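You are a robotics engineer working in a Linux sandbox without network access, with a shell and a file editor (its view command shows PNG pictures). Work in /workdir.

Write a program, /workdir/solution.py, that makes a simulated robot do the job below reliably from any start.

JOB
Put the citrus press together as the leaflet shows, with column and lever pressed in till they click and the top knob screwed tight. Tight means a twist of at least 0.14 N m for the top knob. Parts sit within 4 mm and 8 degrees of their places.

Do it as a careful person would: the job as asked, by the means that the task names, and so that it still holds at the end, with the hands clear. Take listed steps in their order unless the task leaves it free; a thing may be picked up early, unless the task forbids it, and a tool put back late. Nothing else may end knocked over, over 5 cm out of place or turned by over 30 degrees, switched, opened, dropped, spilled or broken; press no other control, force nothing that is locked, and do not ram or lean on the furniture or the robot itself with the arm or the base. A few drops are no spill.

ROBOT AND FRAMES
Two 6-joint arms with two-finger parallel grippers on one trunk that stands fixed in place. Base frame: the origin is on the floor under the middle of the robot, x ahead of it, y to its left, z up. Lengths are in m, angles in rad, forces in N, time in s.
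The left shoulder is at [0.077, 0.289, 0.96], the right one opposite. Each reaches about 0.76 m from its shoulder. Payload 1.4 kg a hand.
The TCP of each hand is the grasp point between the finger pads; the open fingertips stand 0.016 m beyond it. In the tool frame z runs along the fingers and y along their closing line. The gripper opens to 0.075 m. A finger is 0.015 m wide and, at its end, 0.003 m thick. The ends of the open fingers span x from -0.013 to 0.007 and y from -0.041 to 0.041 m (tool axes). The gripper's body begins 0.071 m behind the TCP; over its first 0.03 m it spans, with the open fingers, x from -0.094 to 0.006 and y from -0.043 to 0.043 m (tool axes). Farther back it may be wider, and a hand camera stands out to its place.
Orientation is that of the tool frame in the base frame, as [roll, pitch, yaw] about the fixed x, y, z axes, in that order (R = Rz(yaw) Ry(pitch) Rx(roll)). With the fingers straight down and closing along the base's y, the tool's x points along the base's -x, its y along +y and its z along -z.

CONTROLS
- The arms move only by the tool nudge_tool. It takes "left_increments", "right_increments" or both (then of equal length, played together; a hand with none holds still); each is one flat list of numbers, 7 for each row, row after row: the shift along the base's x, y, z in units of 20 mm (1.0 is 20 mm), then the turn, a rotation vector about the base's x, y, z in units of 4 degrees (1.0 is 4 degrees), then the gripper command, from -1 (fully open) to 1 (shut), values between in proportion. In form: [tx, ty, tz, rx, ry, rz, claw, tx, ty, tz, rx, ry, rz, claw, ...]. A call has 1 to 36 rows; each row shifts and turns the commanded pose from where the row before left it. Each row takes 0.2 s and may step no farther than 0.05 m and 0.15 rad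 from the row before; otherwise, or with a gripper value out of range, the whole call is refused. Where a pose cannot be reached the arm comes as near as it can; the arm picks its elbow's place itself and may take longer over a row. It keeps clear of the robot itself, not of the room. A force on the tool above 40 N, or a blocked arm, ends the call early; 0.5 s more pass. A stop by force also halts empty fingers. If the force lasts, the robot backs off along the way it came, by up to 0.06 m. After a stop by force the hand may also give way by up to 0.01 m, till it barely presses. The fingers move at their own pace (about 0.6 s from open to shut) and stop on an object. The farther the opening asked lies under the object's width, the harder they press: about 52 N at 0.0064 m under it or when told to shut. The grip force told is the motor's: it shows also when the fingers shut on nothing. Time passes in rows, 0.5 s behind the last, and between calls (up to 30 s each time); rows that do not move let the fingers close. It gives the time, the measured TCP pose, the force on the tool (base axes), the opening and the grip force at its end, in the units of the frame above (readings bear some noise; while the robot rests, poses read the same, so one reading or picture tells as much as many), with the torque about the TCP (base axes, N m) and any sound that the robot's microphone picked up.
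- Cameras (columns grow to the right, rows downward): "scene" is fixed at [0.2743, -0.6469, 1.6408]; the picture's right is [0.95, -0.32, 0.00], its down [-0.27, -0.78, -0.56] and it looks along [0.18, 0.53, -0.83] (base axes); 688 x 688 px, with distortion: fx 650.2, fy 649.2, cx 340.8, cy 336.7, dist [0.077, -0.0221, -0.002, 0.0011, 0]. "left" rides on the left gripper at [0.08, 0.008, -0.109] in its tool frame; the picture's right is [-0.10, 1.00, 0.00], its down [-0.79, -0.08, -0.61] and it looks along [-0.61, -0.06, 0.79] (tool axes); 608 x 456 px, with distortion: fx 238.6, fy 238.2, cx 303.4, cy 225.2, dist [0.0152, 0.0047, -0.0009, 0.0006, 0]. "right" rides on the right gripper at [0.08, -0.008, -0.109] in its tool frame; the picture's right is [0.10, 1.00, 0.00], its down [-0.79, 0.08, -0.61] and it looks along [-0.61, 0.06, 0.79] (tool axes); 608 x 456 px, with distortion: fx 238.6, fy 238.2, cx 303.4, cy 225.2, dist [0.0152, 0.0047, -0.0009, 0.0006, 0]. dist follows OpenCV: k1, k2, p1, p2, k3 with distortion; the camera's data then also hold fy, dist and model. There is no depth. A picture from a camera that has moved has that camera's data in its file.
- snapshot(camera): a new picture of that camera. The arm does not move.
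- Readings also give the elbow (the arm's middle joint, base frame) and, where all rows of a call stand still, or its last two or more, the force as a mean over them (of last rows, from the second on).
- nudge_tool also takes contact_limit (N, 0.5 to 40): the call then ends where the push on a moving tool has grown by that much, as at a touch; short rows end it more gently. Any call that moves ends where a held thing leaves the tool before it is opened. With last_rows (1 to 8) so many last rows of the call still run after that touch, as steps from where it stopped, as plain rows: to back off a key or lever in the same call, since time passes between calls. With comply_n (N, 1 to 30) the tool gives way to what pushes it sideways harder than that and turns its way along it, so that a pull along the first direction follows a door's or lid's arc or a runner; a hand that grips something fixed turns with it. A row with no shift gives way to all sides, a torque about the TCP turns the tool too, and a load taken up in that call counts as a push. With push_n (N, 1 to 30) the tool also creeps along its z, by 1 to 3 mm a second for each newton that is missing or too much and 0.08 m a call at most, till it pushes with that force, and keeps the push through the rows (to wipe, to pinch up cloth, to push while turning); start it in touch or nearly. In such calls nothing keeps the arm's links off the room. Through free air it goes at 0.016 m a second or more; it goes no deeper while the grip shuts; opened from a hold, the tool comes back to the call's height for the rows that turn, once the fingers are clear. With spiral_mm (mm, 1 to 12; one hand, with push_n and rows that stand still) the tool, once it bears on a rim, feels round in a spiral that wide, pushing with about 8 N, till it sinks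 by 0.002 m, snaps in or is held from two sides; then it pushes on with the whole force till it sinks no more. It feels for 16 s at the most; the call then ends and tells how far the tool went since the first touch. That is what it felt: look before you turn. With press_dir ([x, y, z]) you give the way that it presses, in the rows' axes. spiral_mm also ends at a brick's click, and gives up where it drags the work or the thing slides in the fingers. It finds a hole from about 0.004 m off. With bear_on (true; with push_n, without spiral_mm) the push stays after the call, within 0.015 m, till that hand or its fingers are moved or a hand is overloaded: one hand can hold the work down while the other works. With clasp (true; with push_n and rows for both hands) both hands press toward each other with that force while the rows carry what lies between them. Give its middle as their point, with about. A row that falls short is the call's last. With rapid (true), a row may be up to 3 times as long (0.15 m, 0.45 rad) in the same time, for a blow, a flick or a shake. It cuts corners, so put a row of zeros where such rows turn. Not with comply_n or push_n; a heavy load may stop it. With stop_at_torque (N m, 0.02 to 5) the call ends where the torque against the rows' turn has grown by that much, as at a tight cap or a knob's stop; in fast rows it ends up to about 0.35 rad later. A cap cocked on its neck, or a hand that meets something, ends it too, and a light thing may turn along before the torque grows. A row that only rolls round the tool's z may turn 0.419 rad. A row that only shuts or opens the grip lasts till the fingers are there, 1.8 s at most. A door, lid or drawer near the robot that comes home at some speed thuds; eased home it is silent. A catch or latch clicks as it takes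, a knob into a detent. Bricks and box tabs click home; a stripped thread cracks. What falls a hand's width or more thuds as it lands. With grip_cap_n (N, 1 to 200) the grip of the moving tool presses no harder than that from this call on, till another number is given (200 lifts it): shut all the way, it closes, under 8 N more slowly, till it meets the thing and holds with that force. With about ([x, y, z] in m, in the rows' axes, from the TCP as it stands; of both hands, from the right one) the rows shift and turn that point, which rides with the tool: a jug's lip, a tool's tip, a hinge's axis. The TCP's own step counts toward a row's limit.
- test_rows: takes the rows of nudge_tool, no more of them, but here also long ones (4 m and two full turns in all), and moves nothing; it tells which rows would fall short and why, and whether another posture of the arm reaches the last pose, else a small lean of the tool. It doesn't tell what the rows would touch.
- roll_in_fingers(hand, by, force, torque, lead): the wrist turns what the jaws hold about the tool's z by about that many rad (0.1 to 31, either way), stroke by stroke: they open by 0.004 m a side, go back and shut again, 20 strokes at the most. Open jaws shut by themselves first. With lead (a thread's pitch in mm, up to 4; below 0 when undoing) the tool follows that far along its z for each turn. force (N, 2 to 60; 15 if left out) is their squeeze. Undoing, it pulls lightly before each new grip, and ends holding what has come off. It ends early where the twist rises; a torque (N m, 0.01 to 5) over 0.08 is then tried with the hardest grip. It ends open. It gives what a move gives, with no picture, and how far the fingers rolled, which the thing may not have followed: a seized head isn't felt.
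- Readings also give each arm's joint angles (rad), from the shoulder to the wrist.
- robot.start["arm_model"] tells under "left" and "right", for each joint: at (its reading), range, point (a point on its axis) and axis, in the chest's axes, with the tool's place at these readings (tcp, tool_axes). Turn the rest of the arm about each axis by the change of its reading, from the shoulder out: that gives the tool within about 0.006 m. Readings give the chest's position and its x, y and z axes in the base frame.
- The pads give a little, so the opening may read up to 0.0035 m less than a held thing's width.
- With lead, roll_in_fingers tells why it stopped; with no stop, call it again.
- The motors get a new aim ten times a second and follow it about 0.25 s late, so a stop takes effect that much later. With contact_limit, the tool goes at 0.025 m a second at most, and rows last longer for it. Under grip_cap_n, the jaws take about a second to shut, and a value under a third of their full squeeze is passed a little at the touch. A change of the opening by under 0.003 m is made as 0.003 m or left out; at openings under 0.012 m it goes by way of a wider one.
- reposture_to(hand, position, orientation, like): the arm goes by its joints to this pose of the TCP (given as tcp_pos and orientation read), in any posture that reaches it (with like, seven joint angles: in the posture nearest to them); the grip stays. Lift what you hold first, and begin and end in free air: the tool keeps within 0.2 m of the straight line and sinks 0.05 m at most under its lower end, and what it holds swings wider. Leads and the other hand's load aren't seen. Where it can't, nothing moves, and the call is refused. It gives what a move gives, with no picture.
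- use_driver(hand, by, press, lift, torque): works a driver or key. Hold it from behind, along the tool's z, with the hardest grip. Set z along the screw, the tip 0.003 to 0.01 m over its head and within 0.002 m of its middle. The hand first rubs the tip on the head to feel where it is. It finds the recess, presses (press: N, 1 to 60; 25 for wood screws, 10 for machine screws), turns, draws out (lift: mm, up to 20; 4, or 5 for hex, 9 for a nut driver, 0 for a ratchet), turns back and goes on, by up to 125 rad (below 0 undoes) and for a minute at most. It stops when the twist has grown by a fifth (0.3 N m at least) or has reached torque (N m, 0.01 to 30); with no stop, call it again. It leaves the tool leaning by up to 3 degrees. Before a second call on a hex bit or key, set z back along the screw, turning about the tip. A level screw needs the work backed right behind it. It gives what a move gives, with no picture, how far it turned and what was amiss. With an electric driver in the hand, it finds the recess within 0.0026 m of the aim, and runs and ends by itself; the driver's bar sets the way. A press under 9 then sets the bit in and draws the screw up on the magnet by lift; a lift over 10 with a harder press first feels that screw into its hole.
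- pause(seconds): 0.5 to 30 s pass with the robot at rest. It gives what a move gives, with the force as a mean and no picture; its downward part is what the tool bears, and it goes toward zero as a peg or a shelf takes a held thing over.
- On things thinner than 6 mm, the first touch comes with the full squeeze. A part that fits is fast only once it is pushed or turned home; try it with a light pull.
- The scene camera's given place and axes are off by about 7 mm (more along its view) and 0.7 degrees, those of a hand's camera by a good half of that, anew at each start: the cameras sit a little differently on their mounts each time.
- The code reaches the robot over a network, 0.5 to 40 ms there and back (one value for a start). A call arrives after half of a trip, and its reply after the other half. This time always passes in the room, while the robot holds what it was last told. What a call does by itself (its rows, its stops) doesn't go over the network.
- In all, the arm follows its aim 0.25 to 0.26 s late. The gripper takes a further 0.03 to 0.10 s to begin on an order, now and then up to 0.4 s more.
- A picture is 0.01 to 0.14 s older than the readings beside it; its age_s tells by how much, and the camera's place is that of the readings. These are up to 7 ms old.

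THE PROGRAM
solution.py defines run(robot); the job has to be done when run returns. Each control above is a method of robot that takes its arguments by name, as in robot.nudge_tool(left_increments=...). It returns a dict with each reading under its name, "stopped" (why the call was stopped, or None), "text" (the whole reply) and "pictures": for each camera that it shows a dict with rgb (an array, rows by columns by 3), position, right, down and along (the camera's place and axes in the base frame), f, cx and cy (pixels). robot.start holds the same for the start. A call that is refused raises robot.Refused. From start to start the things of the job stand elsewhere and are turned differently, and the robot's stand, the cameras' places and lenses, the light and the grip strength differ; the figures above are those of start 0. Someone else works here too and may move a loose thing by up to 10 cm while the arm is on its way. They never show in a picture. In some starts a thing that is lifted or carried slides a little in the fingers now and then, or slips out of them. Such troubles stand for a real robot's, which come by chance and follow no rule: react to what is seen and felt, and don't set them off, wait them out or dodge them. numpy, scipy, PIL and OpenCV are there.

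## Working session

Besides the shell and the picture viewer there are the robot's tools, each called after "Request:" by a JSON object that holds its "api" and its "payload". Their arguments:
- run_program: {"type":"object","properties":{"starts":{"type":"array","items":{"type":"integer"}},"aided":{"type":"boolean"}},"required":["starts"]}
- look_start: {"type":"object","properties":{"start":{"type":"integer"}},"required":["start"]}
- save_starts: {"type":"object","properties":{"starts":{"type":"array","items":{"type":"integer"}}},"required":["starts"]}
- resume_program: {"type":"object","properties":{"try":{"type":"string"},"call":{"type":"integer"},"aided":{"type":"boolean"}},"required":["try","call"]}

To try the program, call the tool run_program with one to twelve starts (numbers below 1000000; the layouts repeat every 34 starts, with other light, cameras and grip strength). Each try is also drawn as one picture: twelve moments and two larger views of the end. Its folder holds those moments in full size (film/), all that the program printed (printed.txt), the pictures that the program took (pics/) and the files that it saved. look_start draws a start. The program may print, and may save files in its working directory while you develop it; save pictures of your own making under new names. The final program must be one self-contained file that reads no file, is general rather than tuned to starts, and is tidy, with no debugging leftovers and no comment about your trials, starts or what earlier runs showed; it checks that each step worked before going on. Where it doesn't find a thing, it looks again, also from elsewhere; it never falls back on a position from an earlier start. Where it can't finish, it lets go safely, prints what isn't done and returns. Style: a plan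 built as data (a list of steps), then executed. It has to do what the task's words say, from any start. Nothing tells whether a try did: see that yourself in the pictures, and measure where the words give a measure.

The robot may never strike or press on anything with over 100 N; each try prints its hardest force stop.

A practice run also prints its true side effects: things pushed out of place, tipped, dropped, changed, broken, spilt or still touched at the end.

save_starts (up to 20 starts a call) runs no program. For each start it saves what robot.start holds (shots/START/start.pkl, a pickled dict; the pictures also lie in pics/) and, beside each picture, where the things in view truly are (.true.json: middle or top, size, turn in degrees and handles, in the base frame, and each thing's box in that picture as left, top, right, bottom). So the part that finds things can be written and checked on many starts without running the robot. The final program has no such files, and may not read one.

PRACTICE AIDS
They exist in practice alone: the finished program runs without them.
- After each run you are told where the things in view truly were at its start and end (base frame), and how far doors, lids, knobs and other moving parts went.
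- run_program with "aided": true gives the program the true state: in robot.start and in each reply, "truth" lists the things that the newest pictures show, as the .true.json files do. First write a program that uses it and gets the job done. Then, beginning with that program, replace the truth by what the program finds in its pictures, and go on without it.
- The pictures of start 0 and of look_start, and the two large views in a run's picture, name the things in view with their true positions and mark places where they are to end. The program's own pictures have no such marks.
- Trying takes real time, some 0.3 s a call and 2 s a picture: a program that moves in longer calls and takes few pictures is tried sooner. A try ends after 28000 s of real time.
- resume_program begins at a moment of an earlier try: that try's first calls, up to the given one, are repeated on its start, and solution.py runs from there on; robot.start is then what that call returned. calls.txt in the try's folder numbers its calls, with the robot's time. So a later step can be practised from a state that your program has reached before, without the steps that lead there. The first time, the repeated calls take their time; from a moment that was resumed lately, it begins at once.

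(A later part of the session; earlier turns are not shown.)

```bash
cd /workdir; cat src/h_rig.py src/j_hands.py
```

```text
# ---------------------------------------------------------------- moving and looking

PARKED = {"left": np.array([0.35, -0.45, 1.9, 1.4, 0, 0]), "right": np.array([-0.35, -0.45, 1.9, 1.4, 0, 0])}


class Snag(Exception):
    """Something did not go as meant; the step that meets it tries anew."""


def other_hand(hand):
    return HANDS[1 - HANDS.index(hand)]


def eased(count):
    run = np.arange(1, count + 1) / count
    return run * run * (3 - 2 * run)


class Rig:
    """The robot with its belief: moves in the true base frame, and takes pictures into the belief."""

    DRAG = np.array([2.5, 5.0, 2.0, 4.0, 4.5, 3.5]) * 1e-3
    STIFFNESS = np.array([80.0, 80.0, 70.0, 14.0, 12.0, 12.0])

    def __init__(self, robot):
        self.robot, self.belief, self.reply, self.chance = robot, Belief(), robot.start, np.random.default_rng(1)
        self.aim = {hand: self.reading(hand) for hand in HANDS}
        self.asked = {hand: FULL_OPEN for hand in HANDS}
        self.bias = {hand: np.zeros(6) for hand in HANDS}
        self.way = {hand: np.zeros(6) for hand in HANDS}
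        self.adrift = {hand: False for hand in HANDS}
        self.clicks, self.missed = 0, dict.fromkeys(PARTS, 0)
        self.note(robot.start)
        self.wanted = {hand: self.joints(hand) for hand in HANDS}
        for camera in ("scene", *HANDS):
            self.mount(View(camera, robot.start["pictures"][camera]))

    def mount(self, view):
        """Start a camera's pose off; a hand's camera is set right by the fingers that it sees."""
        name, hand = view.camera + " camera", view.camera if view.camera in HANDS else None
        local = nominal_mount(hand) if hand else view.told
        axes = np.kron(np.eye(2), local[:3, :3])
        doubt = spread_of((3, 3, 5.5), 0.35) if hand else spread_of((6, 6, 11), 0.6)
        self.belief.put(name, local, axes @ doubt @ axes.T, hand)
        if hand:
            view.pose, tool = self.belief.pose(name), self.tool(hand)
            fingers, body = gripper_meshes(hand, round(self.opening(hand) / MM))
            slopes, doubt = self.belief.between(hand, name)
            fit = Fit(view, fingers, tool, doubt, [(body, tool)])
            if fit.support > 0.4:
                self.belief.learn(slopes, doubt, fit.twist, fit.left)

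    def reading(self, hand):
        return pose(self.reply[hand + "_tcp_pos"], Rotation.from_euler("xyz", self.reply[hand + "_orientation"]).as_matrix())

    def note(self, reply):
        self.reply = reply
        self.clicks += any(word in str(reply.get("heard")) for word in ("snap", "click"))
        for hand in HANDS:
            swing, lift, _, elbow, pitch, yaw, roll = reply[hand + "_joint angles"]
            side = 1 if hand == "right" else -1
            q = np.array([side * swing, lift, elbow, pitch, side * (np.pi / 2 - yaw), side * roll])
            q += np.linalg.lstsq(jacobian(hand, q), twist_between(forward(hand, q), self.reading(hand)), rcond=0.02)[0]
            self.belief.moved(hand, q)

    def tool(self, hand):
        return self.belief.pose(hand)

    def joints(self, hand):
        return self.belief.arms[hand].q

    def opening(self, hand):
        return self.reply[hand + "_opening"]

    def twisting(self, hand):
        """The torque on the tool about the upright."""
        return self.reply[hand + "_moment"][2]

    def room(self, hand, ignore=(), alone=False):
        other = other_hand(hand)
        return Room(self.belief, hand, ignore, None if alone else arm_balls(self.belief, other, self.opening(other)))

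    def play(self, hand, aims, **options):
        """Send the commanded poses as rows; returns why they ended early, or None."""
        rows, last = [], self.aim[hand]
        for aim in aims:
            step = twist_between(last, aim)
            count = 1 + int(max(np.linalg.norm(step[:3]) / 0.048, np.linalg.norm(step[3:]) / 0.145))
            rows += [[*step[:3] / count / 0.02, *step[3:] / count / (4 * DEG), 1 - 2 * self.asked[hand] / FULL_OPEN]] * count
            last = aim
        for first in range(0, len(rows), 36):
            flat = [float(x) for row in rows[first:first + 36] for x in row]
            self.note(self.robot.nudge_tool(**{hand + "_increments": flat}, **options))
            ended = self.reply["stopped"] or next((str(value) for key, value in self.reply.items() if "out of reach" in key), None)
            if ended:
                self.anchor(hand)
                return ended
        self.aim[hand] = last
        return None

    def anchor(self, hand):
        """Rows count from the commanded pose, which an early end leaves unknown: name it anew, right where the arm is."""
        arm = self.belief.arms[hand]
        arm.load, self.way[hand], self.bias[hand], self.wanted[hand] = arm.mass, np.zeros(6), np.zeros(6), arm.q
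        aim = self.aim_for(hand, arm.q)
        try:
            self.note(self.robot.reposture_to(hand=hand, position=aim[:3, 3].tolist(), like=list(self.reply[hand + "_joint angles"]),
                                              orientation=Rotation.from_matrix(aim[:3, :3]).as_euler("xyz").tolist()))
            self.adrift[hand] = bool(self.reply["stopped"])
        except self.robot.Refused:
            self.adrift[hand] = True
        self.aim[hand] = self.reading(hand) if self.adrift[hand] else aim

    def aim_for(self, hand, q):
        """The pose to command for a posture: ahead of each joint's friction and of the load's sag."""
        weight = holding_torques(hand, q, self.belief.arms[hand].load) - holding_torques(hand, q, 0.0)
        ahead = self.way[hand] * self.DRAG + self.bias[hand] - weight / self.STIFFNESS
        return forward(hand, np.clip(q + ahead, JOINT_LOW - [0, 0, 0.12, 0, 0, 0], JOINT_HIGH))

    def follow(self, hand, postures, **options):
        """Go through joint postures; returns why that ended early, or None."""
        if leeway(np.array(postures)).min() < -0.12:
            raise Snag("out of reach")
        aims, last = [], self.joints(hand)
        for q in postures:
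            self.way[hand] = np.clip(self.way[hand] + (q - last) / 0.002, -1, 1)
            aims.append(self.aim_for(hand, q))
            self.wanted[hand] = last = q
        return self.play(hand, aims, **options)

    def travel(self, hand, goal, ignore=()):
        """Go to a joint posture by a free way."""
        if self.adrift[hand]:
            self.anchor(hand)
        path = self.room(hand, ignore).route(self.joints(hand), goal, self.opening(hand), self.chance)
        if path is None:
            raise Snag("no free way")
        postures = []
        for a, b in zip(path, path[1:]):
            tools = forward(hand, np.linspace(a, b, 9))
            length, turn = np.sum([gap(A, B) for A, B in zip(tools, tools[1:])], 0)
            count = 2 + int(max(length / 0.03, turn / 0.095, abs(b - a).max() / 0.12))
            postures += [a + (b - a) * u for u in eased(count)] + [b]
        ended = self.follow(hand, postures)
        if ended:
            raise Snag(ended)

    def travel_to_best(self, hand, postures, scores):
        """Go to the best of the postures that can be got to; tells whether one could."""
        for q in postures[np.argsort(-scores)[:3]]:
            try:
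                self.travel(hand, q)
                return True
            except Snag:
                continue
        return False

    def park(self, hand):
        if abs(self.joints(hand) - PARKED[hand]).max() > 0.1:
            self.travel(hand, PARKED[hand])

    def slide(self, hand, goal, step=0.012, **options):
        """Go to a tool pose in a straight line; returns why it ended early, or None."""
        arm = self.belief.arms[hand]
        start, arm.load = self.tool(hand), arm.mass
        twist = twist_between(start, goal)
        count = 1 + int(max(np.linalg.norm(twist[:3]) / step, np.linalg.norm(twist[3:]) / 0.06))
        tools = np.array([nudged(start, twist * u) for u in eased(count)])
        return self.follow(hand, arm.joints(tools), **options)

    def settle(self, hand, goal, sideways=0.001, upward=0.0018, point=(0, 0, 0), tries=5):
        """Correct in free air till a point of the tool frame is where the goal puts it; tells whether it got there."""
        wanted = self.belief.arms[hand].joints(goal)
        for attempt in range(tries + 1):
            miss = carry(goal, point) - carry(self.tool(hand), point)
            if np.linalg.norm(miss[:2]) < sideways and abs(miss[2]) < upward and gap(self.tool(hand), goal)[1] < 0.8 * DEG:
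                return True
            if attempt < tries:
                self.bias[hand] = np.clip(self.bias[hand] + 0.5 * (self.wanted[hand] - self.joints(hand)), -0.04, 0.04)
                self.follow(hand, [wanted])
        return False

    def trim(self, hand, miss):
        """Aim ahead by part of a miss that is given as a shift of the tool."""
        change = np.linalg.lstsq(jacobian(hand, self.joints(hand)), np.r_[0.6 * miss, 0, 0, 0], rcond=0.02)[0]
        self.bias[hand] = np.clip(self.bias[hand] + change, -0.04, 0.04)

    def strain(self, hand, q):
        """How far the most strained joint gives for each newton that the tool presses down with."""
        return (abs(holding_torques(hand, q, 1 / 9.81) - holding_torques(hand, q, 0.0)) / self.STIFFNESS).max(-1)

    def press(self, hand, goal, force, stir=0.0, rows=2):
        """Stay at the goal and bear down by straining the joints, while circling in ever wider and then narrower rounds."""
        arm, run = self.belief.arms[hand], np.arange(1, rows + 1)
        radii = stir * abs(np.sin(np.pi * run / rows)) ** 0.7
        tools = np.array([shift(r * np.cos(k), r * np.sin(k)) @ goal for k, r in zip(run, radii)])
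        arm.load = arm.mass - force / 9.81
        return self.follow(hand, arm.joints(tools))

    def jab(self, hand, goal, force):
        """One short push down on the spot; a lasting strain of that size would count as a blocked arm."""
        arm, aims = self.belief.arms[hand], []
        for share in (0.5, 1, 0.5, 0):
            arm.load = arm.mass - share * force / 9.81
            aims.append(self.aim_for(hand, arm.joints(goal)))
        return self.play(hand, aims)

    def jaws(self, hand, opening, force=None):
        self.asked[hand] = opening
        self.play(hand, [self.aim[hand]], **({"grip_cap_n": force} if force else {}))

    def picture(self, camera):
        view = View(camera, self.robot.snapshot(camera=camera)["pictures"][camera])
        view.posture = self.joints(camera) if camera in HANDS else None
        self.mask(view)
        return view

    def mask(self, view):
        view.pose = self.belief.pose(view.camera + " camera")
        pieces, centres, radii = [(TRUNK, np.eye(4))] if view.camera == "scene" else [], [], []
        for hand, arm in self.belief.arms.items():
            pieces += [(mesh, self.tool(hand)) for mesh in gripper_meshes(hand, round(self.opening(hand) / MM))]
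            links, sizes = link_balls(hand, arm.q + arm.bent(arm.q))
            centres += list(links)
            radii += list(sizes * 1.1)
            if hand != view.camera:
                centres += list(carry(self.tool(hand), [(x, 0, -0.123) for x in np.linspace(0.089, 0, 9)]))
                radii += [0.021] + [0.011] * 8
        view.block(pieces, (centres, radii))

    def study(self, view, first=(), only=None):
        """Learn from each part that the picture should show, the surest first; returns the fits by name."""
        belief, camera, worth = self.belief, view.camera + " camera", {}
        for name in belief.parts() if only is None else only:
            points = carry(belief.pose(name), PARTS[name].hull)
            size = view.shows(points).sum() * (view.focal[0] * 0.008 / max(view.depth(points.mean(0)), 0.05)) ** 2
            if size > 500 or (name in first and size > 0):
                worth[name] = size / (np.trace(belief.between(name, camera)[1][:3, :3]) + 0.002 ** 2)
        fits = {name: belief.sight(view, name) for name in sorted(worth, key=worth.get, reverse=True)}
        for name, fit in fits.items():
            self.missed[name] = 0 if fit.support > 0.6 * PARTS[name].crisp else self.missed[name] + (fit.seen > 40 and not fit.good)
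        return fits

    def look(self, camera, first=()):
        return self.study(self.picture(camera), first)

    def viewpoints(self, hand, target, distances):
        """Free postures from which the hand's camera sees the target, with the unit rays from the target to the camera."""
        room, mount = self.room(hand), self.belief.local[hand + " camera"]
        ahead = np.arctan2(*(target - SHOULDER[hand])[1::-1])
        turn, tilt, distance, aside = np.array(list(itertools.product(
            np.arange(-100, 101, 12.5) * DEG, np.arange(-10, 91, 10) * DEG, distances, (-0.5, 0, 0.5)))).T
        tools = np.tile(np.eye(4), (len(turn), 1, 1))
        tools[:, :3, :3] = aimed(ahead + turn, tilt)
        local = carry(mount, unit(np.c_[aside, 0 * aside - 0.42, 0 * aside + 1]) * distance[:, None])
        tools[:, :3, 3] = target - np.einsum("nij,nj->ni", tools[:, :3, :3], local)
        q = room.arm.joints(tools)
        able = leeway(q) > 0.1
        able[able] = room.clearance(q[able], self.opening(hand)) > 0.028
        rays = placed(tools[able], mount[None, :3, 3])[:, 0] - target
        return q[able], rays, abs(aside[able])


# ---------------------------------------------------------------- taking and setting down

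class Hands:
    """Takes parts up, looks at them in the fingers and sets them down."""

    def __init__(self, rig):
        self.rig, self.belief = rig, rig.belief
        self.name, self.held, self.origin = None, None, None

    def reach(self, hand, tool, ignore=()):
        q = self.belief.arms[hand].joints(tool)
        if leeway(q) < 0:
            raise Snag("out of reach")
        self.rig.travel(hand, q, ignore)

    def roomiest(self, hand, tool, width):
        """The opening with which the fingers pass down to a grasp with the most room."""
        room, tools = self.rig.room(hand), np.array([raised(tool, height) for height in np.linspace(0, 0.03, 5)])

        def worth(opening):
            points, radii = gripper_balls(round(opening, 3), True)
            return min(room.to_things(placed(tools, points), radii).min(), 0.008) - 0.03 * opening

        return max((jaw_gap(width, extra) for extra in (0.01, 0.014, 0.018, 0.024)), key=worth)

    def take(self, name, leg, force):
        rig, belief, hand = self.rig, self.belief, leg.hand

        def grasp(height=0.0):
            return raised(askew(belief.pose(name) @ leg.variant @ leg.grasp, leg.skew), height)

        rig.park(other_hand(hand))
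        rig.jaws(hand, FULL_OPEN if leg.skew else self.roomiest(hand, grasp(), leg.width), 200)
        self.reach(hand, grasp(PICK_RISE))
        for height, margin, within in ((0.025, 3.0, 0.002), (0.0, 1.0, 0.0015)):
            belief.loosen(name, spread_of((margin, margin, 0), (0, 0, margin * (PARTS[name].turns < 9))))
            fit = rig.look(hand, [name]).get(name)
            if fit and fit.seen > 30 and fit.support < 0.55 * PARTS[name].crisp:
                raise Snag(f"the {name} is not where it was")
            ended = rig.slide(hand, grasp(height))
            if ended:
                raise Snag(ended)
            rig.settle(hand, grasp(height), within, 0.0015 + height / 5, tries=3)
        if gap(rig.tool(hand), grasp())[0] > 0.005:
            raise Snag(f"the fingers do not get round the {name}")
        rig.jaws(hand, 0.0, force)
        if not max(leg.width - 0.005, 0.0005) < rig.opening(hand) < leg.width + (0.025 if leg.skew else 0.003):
            raise Snag(f"the fingers did not close on the {name}")
        if leg.skew:
            leg = replace(leg, width=max(leg.width, rig.opening(hand)))
            self.see_swing(name, leg)
        self.name, self.held, self.origin = name, leg, belief.pose(name) @ leg.variant
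        belief.hand_over(name, hand)
        belief.loosen(name, belief.in_fingers(name, (0.5, 3, 0.5), (3, 1, 3)))
        if not leg.skew:
            square = belief.in_fingers(name, (50, 0.3, 50), (0.7, 50, 0.7))
            belief.pin(name, hand, rig.tool(hand) @ inv(leg.variant @ leg.grasp), square)
        belief.arms[hand].mass = PARTS[name].mass
        rig.slide(hand, raised(rig.tool(hand), PICK_RISE))
        self.look_at_held()

    def see_swing(self, name, leg):
        """See how far a part that was pinched askew has swung into line."""
        view, lies, doubt = self.rig.picture(leg.hand), self.belief.pose(name), resting_doubt(name, 5, 6)
        square = lies @ leg.variant @ leg.grasp
        fits = [Fit(view, PARTS[name].mesh, askew(square, share * leg.skew) @ inv(square) @ lies, doubt) for share in (1, 0.7, 0.35, 0)]
        self.belief.put(name, level(max(fits, key=lambda fit: fit.support)), doubt)
        self.rig.study(view, [name])

    def holds(self):
        return self.held is not None and self.rig.opening(self.held.hand) > max(self.held.width - (0.02 if self.held.skew else 0.007), 0.0005)

    def check_hold(self):
        if not self.holds():
            raise Snag(f"the {self.name} slipped out of the fingers")

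    def look_at_held(self):
        self.check_hold()
        self.belief.loosen(self.name, self.belief.in_fingers(self.name, (1.5, 0.1, 1.5), (0.3, 2.5, 0.3)))
        self.rig.look(self.held.hand, [self.name])

    def tool_for(self, goal):
        self.check_hold()
        return goal @ inv(self.belief.local[self.name] @ self.held.variant)

    def set_down(self, goal):
        rig, hand, name, variant = self.rig, self.held.hand, self.name, self.held.variant
        self.reach(hand, self.tool_for(raised(goal, 0.04)))
        self.look_at_held()
        rig.slide(hand, self.tool_for(raised(goal, 0.008)))
        rig.settle(hand, self.tool_for(raised(goal, 0.005)), 0.003, 0.0015, tries=3)
        rig.slide(hand, self.tool_for(raised(goal, -0.005)), 0.004)
        self.let_go()
        self.belief.put(name, goal @ inv(variant), resting_doubt(name, 4, 4))
        self.withdraw(hand)
        rig.look(hand, [name])

    def let_go(self):
        rig, hand = self.rig, self.held.hand
        self.belief.hand_over(self.name, None)
        self.belief.arms[hand].mass = 0.0
        rig.slide(hand, rig.tool(hand))
        rig.jaws(hand, jaw_gap(self.held.width, PICK_GAP), 200)
        self.name, self.held = None, None

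    def give_up(self):
        """The held part is gone from the fingers."""
        self.belief.forget(self.name)
        self.belief.arms[self.held.hand].mass = 0.0
        self.name, self.held = None, None

    def free(self, hand):
        """Open the fingers if they are shut on something, and get them away from whatever is near."""
        rig = self.rig
        if rig.asked[hand] == 0:
            rig.jaws(hand, jaw_gap(rig.opening(hand), PICK_GAP), 200)
        if rig.room(hand, alone=True).clearance(rig.joints(hand), rig.opening(hand)) < 0.015:
            self.withdraw(hand)

    def way_out(self, hand, tool):
        """The tool pose at the end of the freest straight way out of this one, for the open fingers."""
        room, options = self.rig.room(hand), [(-1.0, tool)]
        for back, up, length in itertools.product((0, 1, 3), (0, 1), (0.03, 0.06)):
            if back or up:
                way = unit(up * UP - back * tool[:3, 2])
                tools = np.array([shift(*way * d) @ tool for d in np.linspace(0.004, length, 8)])
                q = room.arm.joints(tools)
                if leeway(q).min() > 0:
                    clear = np.minimum(room.clearance(q, self.rig.opening(hand), True), 0.02)
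                    options.append((4 * min(clear.min(), 0.004) + clear[-1] + 0.3 * clear.mean() + 0.01 * length, tools[-1]))
        return max(options, key=lambda option: option[0])[1]

    def withdraw(self, hand):
        self.rig.slide(hand, self.way_out(hand, self.rig.tool(hand)), 0.015)

    def enter(self, hand, tool, names):
        """Bring the open fingers round the first of the named parts, and look on the way."""
        local = inv(self.belief.pose(names[0])) @ tool
        self.reach(hand, self.way_out(hand, tool))
        self.rig.look(hand, names)
        self.rig.slide(hand, self.belief.pose(names[0]) @ local)

    def watch(self, hand, target, worker):
        """Bring the free hand's camera to where it sees the target past the working arm, from another side than that arm's own."""
        rig = self.rig
        q, rays, aside = rig.viewpoints(hand, target, (0.17, 0.22, 0.28, 0.36))
        centres, radii = arm_balls(self.belief, worker, rig.opening(worker), loaded=False)
        lines = target + unit(rays)[:, None] * np.linspace(0.025, 0.2, 12)[:, None]
        past = np.minimum(Room.to_balls(lines, 0.0, centres, radii), 0.02)
        own = unit(self.belief.pose(worker + " camera")[:3, 3] - target)
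        score = (60 * past - 6 * np.linalg.norm(rays, axis=1) - 1.5 * abs(unit(rays) @ own) - 0.4 * aside
                 - 2 * abs(unit(rays)[:, 2] - 0.3) - 0.1 * np.linalg.norm(q - rig.joints(hand), axis=1))
        return rig.travel_to_best(hand, q, score)
```

```bash
cd /workdir; cat src/e_parts.py src/f_belief.py
```

```text
# ---------------------------------------------------------------- the parts (in mm; z up as mounted, y from cup to column)

class Pinch:
    """Two opposite faces to take a part by: the closing line's turn about z, their middle, distance and extent."""

    def __init__(self, width, heights, across=0.0, at=(0, 0), turn=0.0, cost=0.0):
        self.width, self.heights, self.across, self.cost = width * MM, heights, across, cost
        self.frame = shift(at[0] * MM, at[1] * MM) @ rot_z(turn * DEG - np.pi / 2)

    def grasps(self, part):
        """Tool poses in the part's frame, and for each a cost that grows as the hold gets weaker."""
        low, high = self.heights
        patch = np.array([(x, z) for x in np.linspace(-self.across, self.across, 1 + int(self.across))
                          for z in np.linspace(low, high, 1 + int((high - low) / 1.5))])
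        spots = np.array([(x, z) for x in np.arange(-self.across - 14, self.across + 14.1, 2)
                          for z in np.arange(low - 10, high + 14.1, max(2, (high - low) / 20))])
        weight_at = carry(inv(self.frame), part.balance)[[0, 2]] / MM
        pulls = [(0, 0)] + [(k * np.cos(a), k * np.sin(a)) for a in np.arange(8) * np.pi / 4 for k in (0.02, 0.12)]
        tools, costs = [], []
        for azimuth, tilt in itertools.product((0, np.pi), np.arange(-180, 180, 5) * DEG):
            axes = aimed(azimuth, tilt)
            x, z = np.moveaxis((patch - spots[:, None]) @ axes[::2, ::2], 2, 0)
            touch = (z < 14) & (z > -11) & (x < 5.3) & (x > next(finger_outline(z)) + 2)
            count = touch.sum(1) + 1e-9
            middle = touch @ patch / count[:, None]
            spread = np.sqrt(np.maximum(touch @ (patch ** 2).sum(1) / count - (middle ** 2).sum(1), 1e-6))
            cost = (2 + 0.15 * part.mass * np.linalg.norm(middle - weight_at, axis=1)) / spread + self.cost
            fit = np.flatnonzero((spread > 1.6) & (cost < 3))
            poses = np.tile(pose(axes=axes), (len(fit), 1, 1))
            poses[:, ::2, 3] = spots[fit] * MM
            poses = self.frame @ poses
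            free = np.ones(len(fit), bool)
            for extra, margin in ((0.012, 0.002), (0.005, 0.0002)):
                balls, _ = gripper_balls(round(self.width + extra, 4), True)
                free[free] = part.solid.distance(placed(poses[free], balls)).min(1, initial=1) > margin
            if free.any():
                best = np.unique((cost[fit][free, None] + spots[fit][free] @ np.transpose(pulls)).argmin(0))
                tools.append(poses[free][best])
                costs.append(cost[fit][free][best])
        return np.vstack(tools), np.concatenate(costs)


UPRIGHT, LYING = np.eye(4), rot_y(-np.pi / 2)


class Part:
    def __init__(self, name, lofts, seat=None, pinches=(), turns=1, mass=0.05, balance=None, rest=UPRIGHT,
                 drawn=None, tint=GREY, steel=None, crisp=0.72, phases=1, headings=(0, 360), **looks):
        self.name, self.lofts, self.pinches, self.turns, self.mass = name, lofts, pinches, turns, mass
        self.mesh, self.tint, self.steel = Mesh(*(drawn or lofts), **looks), tint, steel
        self.crisp, self.phases = crisp, [rot_z(k * 2 * np.pi / phases) for k in range(phases)]
        self.headings = np.array(headings) * DEG
        self.seat = seat and shift(*np.array(seat) * MM)
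        self.balance = self.mesh.centre if balance is None else np.array(balance) * MM
        self.alike = np.array([rot_z(k * 2 * np.pi / turns) for k in range(turns)])
        self.rest = self.grounded(rest)

    def grounded(self, T):
        return shift(z=-carry(T, self.mesh.points)[:, 2].min()) @ T

    @cached_property
    def falls(self):
        """All the poses in which the part can come to rest, its usual one first."""
        downs, heights, poses = self.wrapping[:, :3], -self.wrapping @ np.r_[self.balance, 1], [self.rest]
        for down, height in sorted(zip(downs, heights), key=lambda face: face[1]):
            if (height < heights[downs @ down > np.cos(35 * DEG)].min() + 1e-4 and height < 0.035
                    and all((self.alike[:, :3, :3] @ down @ -T[2, :3]).max() < np.cos(25 * DEG) for T in poses)):
                poses.append(self.grounded(pose(axes=Rotation.align_vectors([-UP], [down])[0].as_matrix())))
        return poses

    @cached_property
    def solid(self):
        return Solid(self.lofts, cell=max(1.0, self.mesh.radius / 0.08 if self.mesh.radius > 0.11 else 0))

    def layer(self, distance):
        """Points about 8 mm apart, that far off the part's surface."""
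        shell = np.argwhere(abs(self.solid.grid - distance) < 0.7 * self.solid.cell) * self.solid.cell + self.solid.low
        return shell[np.unique(np.round(shell / 0.008), axis=0, return_index=True)[1]]

    @cached_property
    def hull(self):
        return self.layer(0.0)

    @cached_property
    def halo(self):
        """Points around the part, but for those in a round part's hollow."""
        points = self.layer(0.008 if self.mesh.radius < 0.2 else 0.014)
        return points[(points @ self.wrapping[:, :3].T + self.wrapping[:, 3]).max(1) > 0.004] if self.turns > 4 else points

    @cached_property
    def wrapping(self):
        """The planes of the convex hull."""
        return ConvexHull(np.vstack([ring for rings in self.lofts for ring in rings]) * MM).equations

    def tints(self, points):
        return np.where(self.steel(*(points / MM).T), GREY, self.tint) if self.steel else np.full(len(points), self.tint)

    @cached_property
    def grasps(self):
        tools, costs = zip(*(pinch.grasps(self) for pinch in self.pinches))
        widths = np.repeat([pinch.width for pinch in self.pinches], [len(c) for c in costs])
        return np.vstack(tools), np.concatenate(costs), widths


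def base_lofts():
    plate = [ring * np.c_[1 - 0.00136 * (ring[:, 1] + 55), np.ones((len(ring), 2))]
             for ring in bevelled(59.9, 95, 30.4, 0, 17.9, 2.8, y=-55, facets=6, foot=6.4)]
    return [capped(plate), sleeve(20.3, 10.5, 0.8, 17.91, 45, 2.2, foot=0),
            lathe([(30.2, 17.91), (33, 17.91), (33, 22), (30.2, 22), (30.2, 17.91)], y=-80)]


def ring_lofts():
    return [sleeve(19, 10.5, 3, 0, 27, 3), lathe([(34.2, 0), (40.9, 0), (40.9, 19.7), (34.2, 19.7), (34.2, 0)], y=-80),
            capped(bevelled(7.8, 14, 1, 0.1, 20.7, 1, y=-29, foot=0))]


def head_lofts():
    dome = [(0, 0), (35, 0), (35, 11), (28.2, 22.5), (23.2, 32.8), (13.9, 39), (0, 41)]
    hub = [(0, 11.9), (10.7, 11.9), (10.7, 33.9), (5.7, 33.9), (5.7, 13), (0, 13)]
    return [sleeve(20, 10.5, 2, 0, 45, 3.2), capped(bevelled(7.9, 17.6, 2, 14.7, 35.4, 2, y=-32.6)), lathe(dome, y=-80),
            lathe(hub, x=38, facets=24), capped(bevelled(15.5, 10.9, 1, 0.2, 11.9, 1, x=33.5))]


def column_lofts():
    sections = ((8, 0), (10, 3), (10, 112), (9.78, 114), (9.78, 180), (10, 182), (10, 201), (8.1, 204))
    return [capped([oblong(half, half, 0, z, facets=1) for half, z in sections]),
            lathe([(0, 204.01), (3.7, 204.01), (3.7, 216), (0, 216)], facets=16)]


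def leaflet_lofts(depth):
    return [capped([oblong(210, depth / 2, 0, 0, y=depth / 2 - 96.5, facets=1), oblong(210, 0.5, 0, 265, y=40, facets=1)])]


PARTS = {part.name: part for part in [
    Part("base", base_lofts(), (0, 0, 0), [Pinch(40.6, (24, 42), 17, turn=turn) for turn in (0, 90)], mass=0, tint=ORANGE),
    Part("column", column_lofts(), (0, 0, 18), [Pinch(20, (70, 135), 9), Pinch(20, (20, 190), 9, cost=0.5)],
         turns=4, mass=0.23, rest=LYING, grain=4, fold=0.9),
    Part("cup", [lathe([(0, 0), (27.9, 0), (27.8, 52), (27, 52), (27, 1.6), (0, 1.6)])], (0, -80, 18),
         [Pinch(56, (16, 51))], turns=24, mass=0.12),
    Part("spacer", [sleeve(15, 10.5, 2, 0, 40, 2)], (0, 0, 45), [Pinch(30, (2, 38), 12.5)], turns=4, mass=0.12,
         tint=BLACK),
    Part("ring arm", ring_lofts(), (0, 0, 85),
         [Pinch(38, (3, 24), 16)] + [Pinch(7, (2, 19), at=(37.5 * np.sin(a * DEG), -80 - 37.5 * np.cos(a * DEG)),
                                           turn=a + 90, cost=0.4) for a in (-120, -90, -45, 0, 45, 90, 120)],
         mass=0.25, balance=(0, -40, 11), tint=ORANGE),
    Part("funnel", [lathe([(13.8, 0), (14.4, 0), (14.4, 7.9), (32.6, 15.7), (39.4, 27), (39.4, 42), (38.4, 42), (38.4, 29.3),
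                           (31.9, 29.3), (31.9, 16.7), (13.8, 8.3), (13.8, 0)])], (0, -80, 78),
         [Pinch(2, (31, 42), at=(38.9, 0))], turns=24),
    Part("strainer", [lathe([(0, 0), (35.5, 0), (35.5, 2.5), (25, 2.5), (24.6, 13), (21.5, 25), (11.7, 36), (0, 42)])],
         (0, -80, 108), [Pinch(49, (4, 17))], turns=24),
    Part("spring", [lathe([(15.5, 0), (18, 0), (18, 48), (15.5, 48), (15.5, 0)])], (0, 0, 112), [Pinch(36, (2, 46))], turns=24,
         drawn=[wire(16.65, 0.85, *coil) for coil in ((6.5, 2.2, 47.2), (1, 1.21, 1.21), (1, 46.79, 46.79))],
         crisp=0.5, phases=5),
    Part("head", head_lofts(), (0, 0, 160),
         [Pinch(40, (3, 42), 17, turn=turn) for turn in (0, 90)] + [Pinch(16, (16, 33), 14, at=(0, -35))],
         mass=0.35, balance=(4, -40, 20), crisp=0.6, tint=ORANGE, steel=lambda x, y, z: (y < -50) | ((x > 24) & (z > 12))),
    Part("buffer", [sleeve(17.1, 10.5, 3.4, 0, 16, 3)], (0, 0, 205), [Pinch(34, (2.5, 13.5), 13.5)], turns=4, tint=RED),
    Part("knob", [lathe([(4.3, 0), (11.9, 0), (11.9, 8.5), (18.3, 8.5), (18.3, 20.4), (15.5, 24), (0, 24), (0, 14), (4.3, 14),
                         (4.3, 0)])], (0, 0, 222), [Pinch(36, (9, 21))], turns=24, tint=BLACK, crisp=0.6),
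    Part("lever", [lathe([(0, 0), (4.6, 0), (4.6, 69.7), (9.1, 69.7), (10.9, 74.3), (10.9, 136), (7.4, 142), (0, 142)], facets=24)],
         (38, 0, 173), [Pinch(21.8, (75, 120)), Pinch(9.6, (40, 68), cost=0.3)], turns=36, mass=0.1, rest=LYING,
         tint=BLACK, steel=lambda x, y, z: z < 70),
    Part("leaflet", leaflet_lofts(193), drawn=leaflet_lofts(1), tint=PAPER, headings=(-126, -54), grain=3),
]}


# ---------------------------------------------------------------- what the robot believes

class ArmModel:
    """Where the tool truly is for given joint readings: joint offsets, sag, and offsets of shoulder and tool."""

    OFFSET, SAG, FOOT, TOOL, WANDER = (slice(6 * k, 6 * k + 6) for k in range(5))
    EXPECTED = np.r_[np.zeros(6), 0, 0.001, 0.0006, 0.007, 0.007, 0, np.zeros(18)]
    DOUBT = np.r_[np.array([1, 1.2, 1.2, 3, 2.5, 3]) * DEG, 1e-6, 0.001, 0.001, 0.003, 0.004, 1e-6,
                  np.array([7, 7, 7]) * MM, np.array([0.5, 0.5, 0.5]) * DEG,
                  np.array([1, 1, 1]) * MM, np.array([0.25, 0.25, 0.25]) * DEG,
                  np.array([0.6, 0.6, 0.6]) * MM, np.array([0.16, 0.16, 0.16]) * DEG]

    def __init__(self, hand):
        self.hand, self.errors, self.q = hand, self.EXPECTED.copy(), None
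        self.mass = self.load = 0.0

    def ends(self):
        foot = shift(*SHOULDER[self.hand])
        return nudged(foot, self.errors[self.FOOT]) @ inv(foot), nudged(np.eye(4), self.errors[self.TOOL] + self.errors[self.WANDER])

    def bent(self, q):
        return self.errors[self.OFFSET] + self.errors[self.SAG] * holding_torques(self.hand, q, self.load)

    def tool(self, q):
        foot, tip = self.ends()
        return foot @ forward(self.hand, q + self.bent(q)) @ tip

    def joints(self, tool):
        foot, tip = self.ends()
        q = backward(self.hand, inv(foot) @ tool @ inv(tip))
        return q - self.bent(q - self.errors[self.OFFSET])

    def slopes(self):
        """How the tool's twist depends on the errors, in the present posture."""
        tool, joints = self.tool(self.q), jacobian(self.hand, self.q + self.bent(self.q))
        axes = np.kron(np.eye(2), tool[:3, :3])
        return np.hstack([joints, joints * holding_torques(self.hand, self.q, self.load),
                          lever_arm(tool[:3, 3] - SHOULDER[self.hand]), axes, axes])


def resting_doubt(name, place, turn):
    """The doubt of a thing that lies on the table; the lever rocks on its thick end."""
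    return spread_of((place, place, 1.0), (2, 2, turn)) if name == "lever" else spread_of((place, place, 0.15), (0.1, 0.1, turn))


class Belief:
    """One Kalman filter over the arms' errors and the poses of cameras and parts, each relative to what carries it."""

    def __init__(self):
        self.arms = {hand: ArmModel(hand) for hand in HANDS}
        self.index = {hand: slice(30 * k, 30 * k + 30) for k, hand in enumerate(HANDS)}
        names = ["left camera", "right camera", "scene camera", *PARTS]
        self.index.update({name: slice(60 + 6 * k, 66 + 6 * k) for k, name in enumerate(names)})
        self.doubt = np.diag(np.r_[ArmModel.DOUBT, ArmModel.DOUBT, np.ones(6 * len(names))] ** 2)
        self.local, self.carrier = {}, {}

    def put(self, name, local, doubt, carrier=None):
        at = self.index[name]
        self.doubt[at], self.doubt[:, at] = 0, 0
        self.doubt[at, at] = doubt
        self.local[name], self.carrier[name] = local, carrier

    def forget(self, name):
        self.local.pop(name, None)
        self.carrier.pop(name, None)

    def loosen(self, name, doubt):
        """Admit that the thing may have shifted; the doubt is given in the base's axes."""
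        axes = np.kron(np.eye(2), self.pose(self.carrier[name])[:3, :3])
        self.doubt[self.index[name], self.index[name]] += axes.T @ doubt @ axes

    def parts(self, carrier="any"):
        return [name for name in self.local if name in PARTS and carrier in ("any", self.carrier[name])]

    def pose(self, name):
        if name is None:
            return np.eye(4)
        if name in HANDS:
            return self.arms[name].tool(self.arms[name].q)
        return self.pose(self.carrier[name]) @ self.local[name]

    def slopes(self, name, point):
        """How the twist of the thing about the point depends on the filter's state."""
        out = np.zeros((6, len(self.doubt)))
        while name is not None:
            own = (self.arms[name].slopes() if name in HANDS else
                   np.kron(np.eye(2), self.pose(self.carrier[name])[:3, :3]))
            out[:, self.index[name]] = lever_arm(point - self.pose(name)[:3, 3]) @ own
            name = self.carrier.get(name)
        return out

    def between(self, name, other, point=None):
        """Slopes and doubt of the thing's twist as seen from the other."""
        point = self.pose(name)[:3, 3] if point is None else point
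        slopes = self.slopes(name, point) - self.slopes(other, point)
        return slopes, slopes @ self.doubt @ slopes.T + spread_of(0.01, 0.002)

    def hand_over(self, name, carrier):
        """From now on the thing rides on the carrier (None: the table)."""
        slopes, _ = self.between(name, carrier)
        change = np.eye(len(self.doubt))
        change[self.index[name]] = np.kron(np.eye(2), self.pose(carrier)[:3, :3].T) @ slopes
        self.doubt = change @ self.doubt @ change.T
        self.local[name], self.carrier[name] = inv(self.pose(carrier)) @ self.pose(name), carrier

    def moved(self, hand, q):
        arm = self.arms[hand]
        kept = 1.0 if arm.q is None else np.exp(-np.linalg.norm(q - arm.q) / 1.2)
        at = np.arange(len(self.doubt))[self.index[hand]][arm.WANDER]
        self.doubt[at] *= kept
        self.doubt[:, at] *= kept
        self.doubt[at, at] += (1 - kept ** 2) * arm.DOUBT[arm.WANDER] ** 2
        arm.errors[arm.WANDER] *= kept
        arm.q = q

    def learn(self, slopes, doubt, twist, left):
        """Take in that a twist of the given doubt has turned out as told, with so much doubt left."""
        gain = self.doubt @ slopes.T @ np.linalg.inv(doubt)
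        self.doubt = self.doubt - gain @ (doubt - left) @ gain.T
        self.doubt = (self.doubt + self.doubt.T) / 2
        step = gain @ twist
        for hand, arm in self.arms.items():
            arm.errors += step[self.index[hand]]
        for name in self.local:
            self.local[name] = nudged(self.local[name], step[self.index[name]])

    def pin(self, name, other, T, noise):
        """Take in that the thing stands at T, in the base frame, to within the noise."""
        slopes, doubt = self.between(name, other)
        gain = doubt @ np.linalg.inv(doubt + noise)
        self.learn(slopes, doubt, gain @ twist_between(self.pose(name), T), doubt - gain @ doubt)

    def in_fingers(self, name, shifts, turns):
        """A doubt of a held part that is given about the TCP and in the tool's axes."""
        tool = self.pose(self.carrier[name])
        change = lever_arm(self.pose(name)[:3, 3] - tool[:3, 3]) @ np.kron(np.eye(2), tool[:3, :3])
        return change @ spread_of(shifts, turns) @ change.T

    def sight(self, view, name, need=0.33):
        """Fit one part in a picture and, if it is there, learn from it. It may have slid in the fingers or on the table."""
        part, camera, held = PARTS[name], view.camera + " camera", self.carrier[name] in HANDS
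        view.pose = self.pose(camera)
        covers = [(PARTS[other].mesh, self.pose(other)) for other in self.parts() if other != name]
        slopes, doubt = self.between(name, camera)
        fit = Fit(view, part.mesh, self.pose(name), doubt, covers)
        if fit.seen > 40 and (held or (self.carrier[name] is None and fit.support < 0.7 * part.crisp)):
            slack = self.in_fingers(name, (6, 0.1, 6), (0.5, 10, 0.5)) if held else resting_doubt(name, 9, 7)
            slid = Fit(view, part.mesh, self.pose(name), doubt + slack, covers)
            gain = -0.03 if fit.surprise > 4 else 0.07 if held else 0.18
            if slid.seen > 40 and slid.support > max(0.75 * part.crisp, fit.support + gain):
                self.loosen(name, slack)
                fit, (slopes, doubt) = slid, self.between(name, camera)
        fit.good = fit.support > need and fit.surprise < 5.5
        if fit.good:
            self.learn(slopes, doubt, fit.twist, fit.left)
        return fit
```

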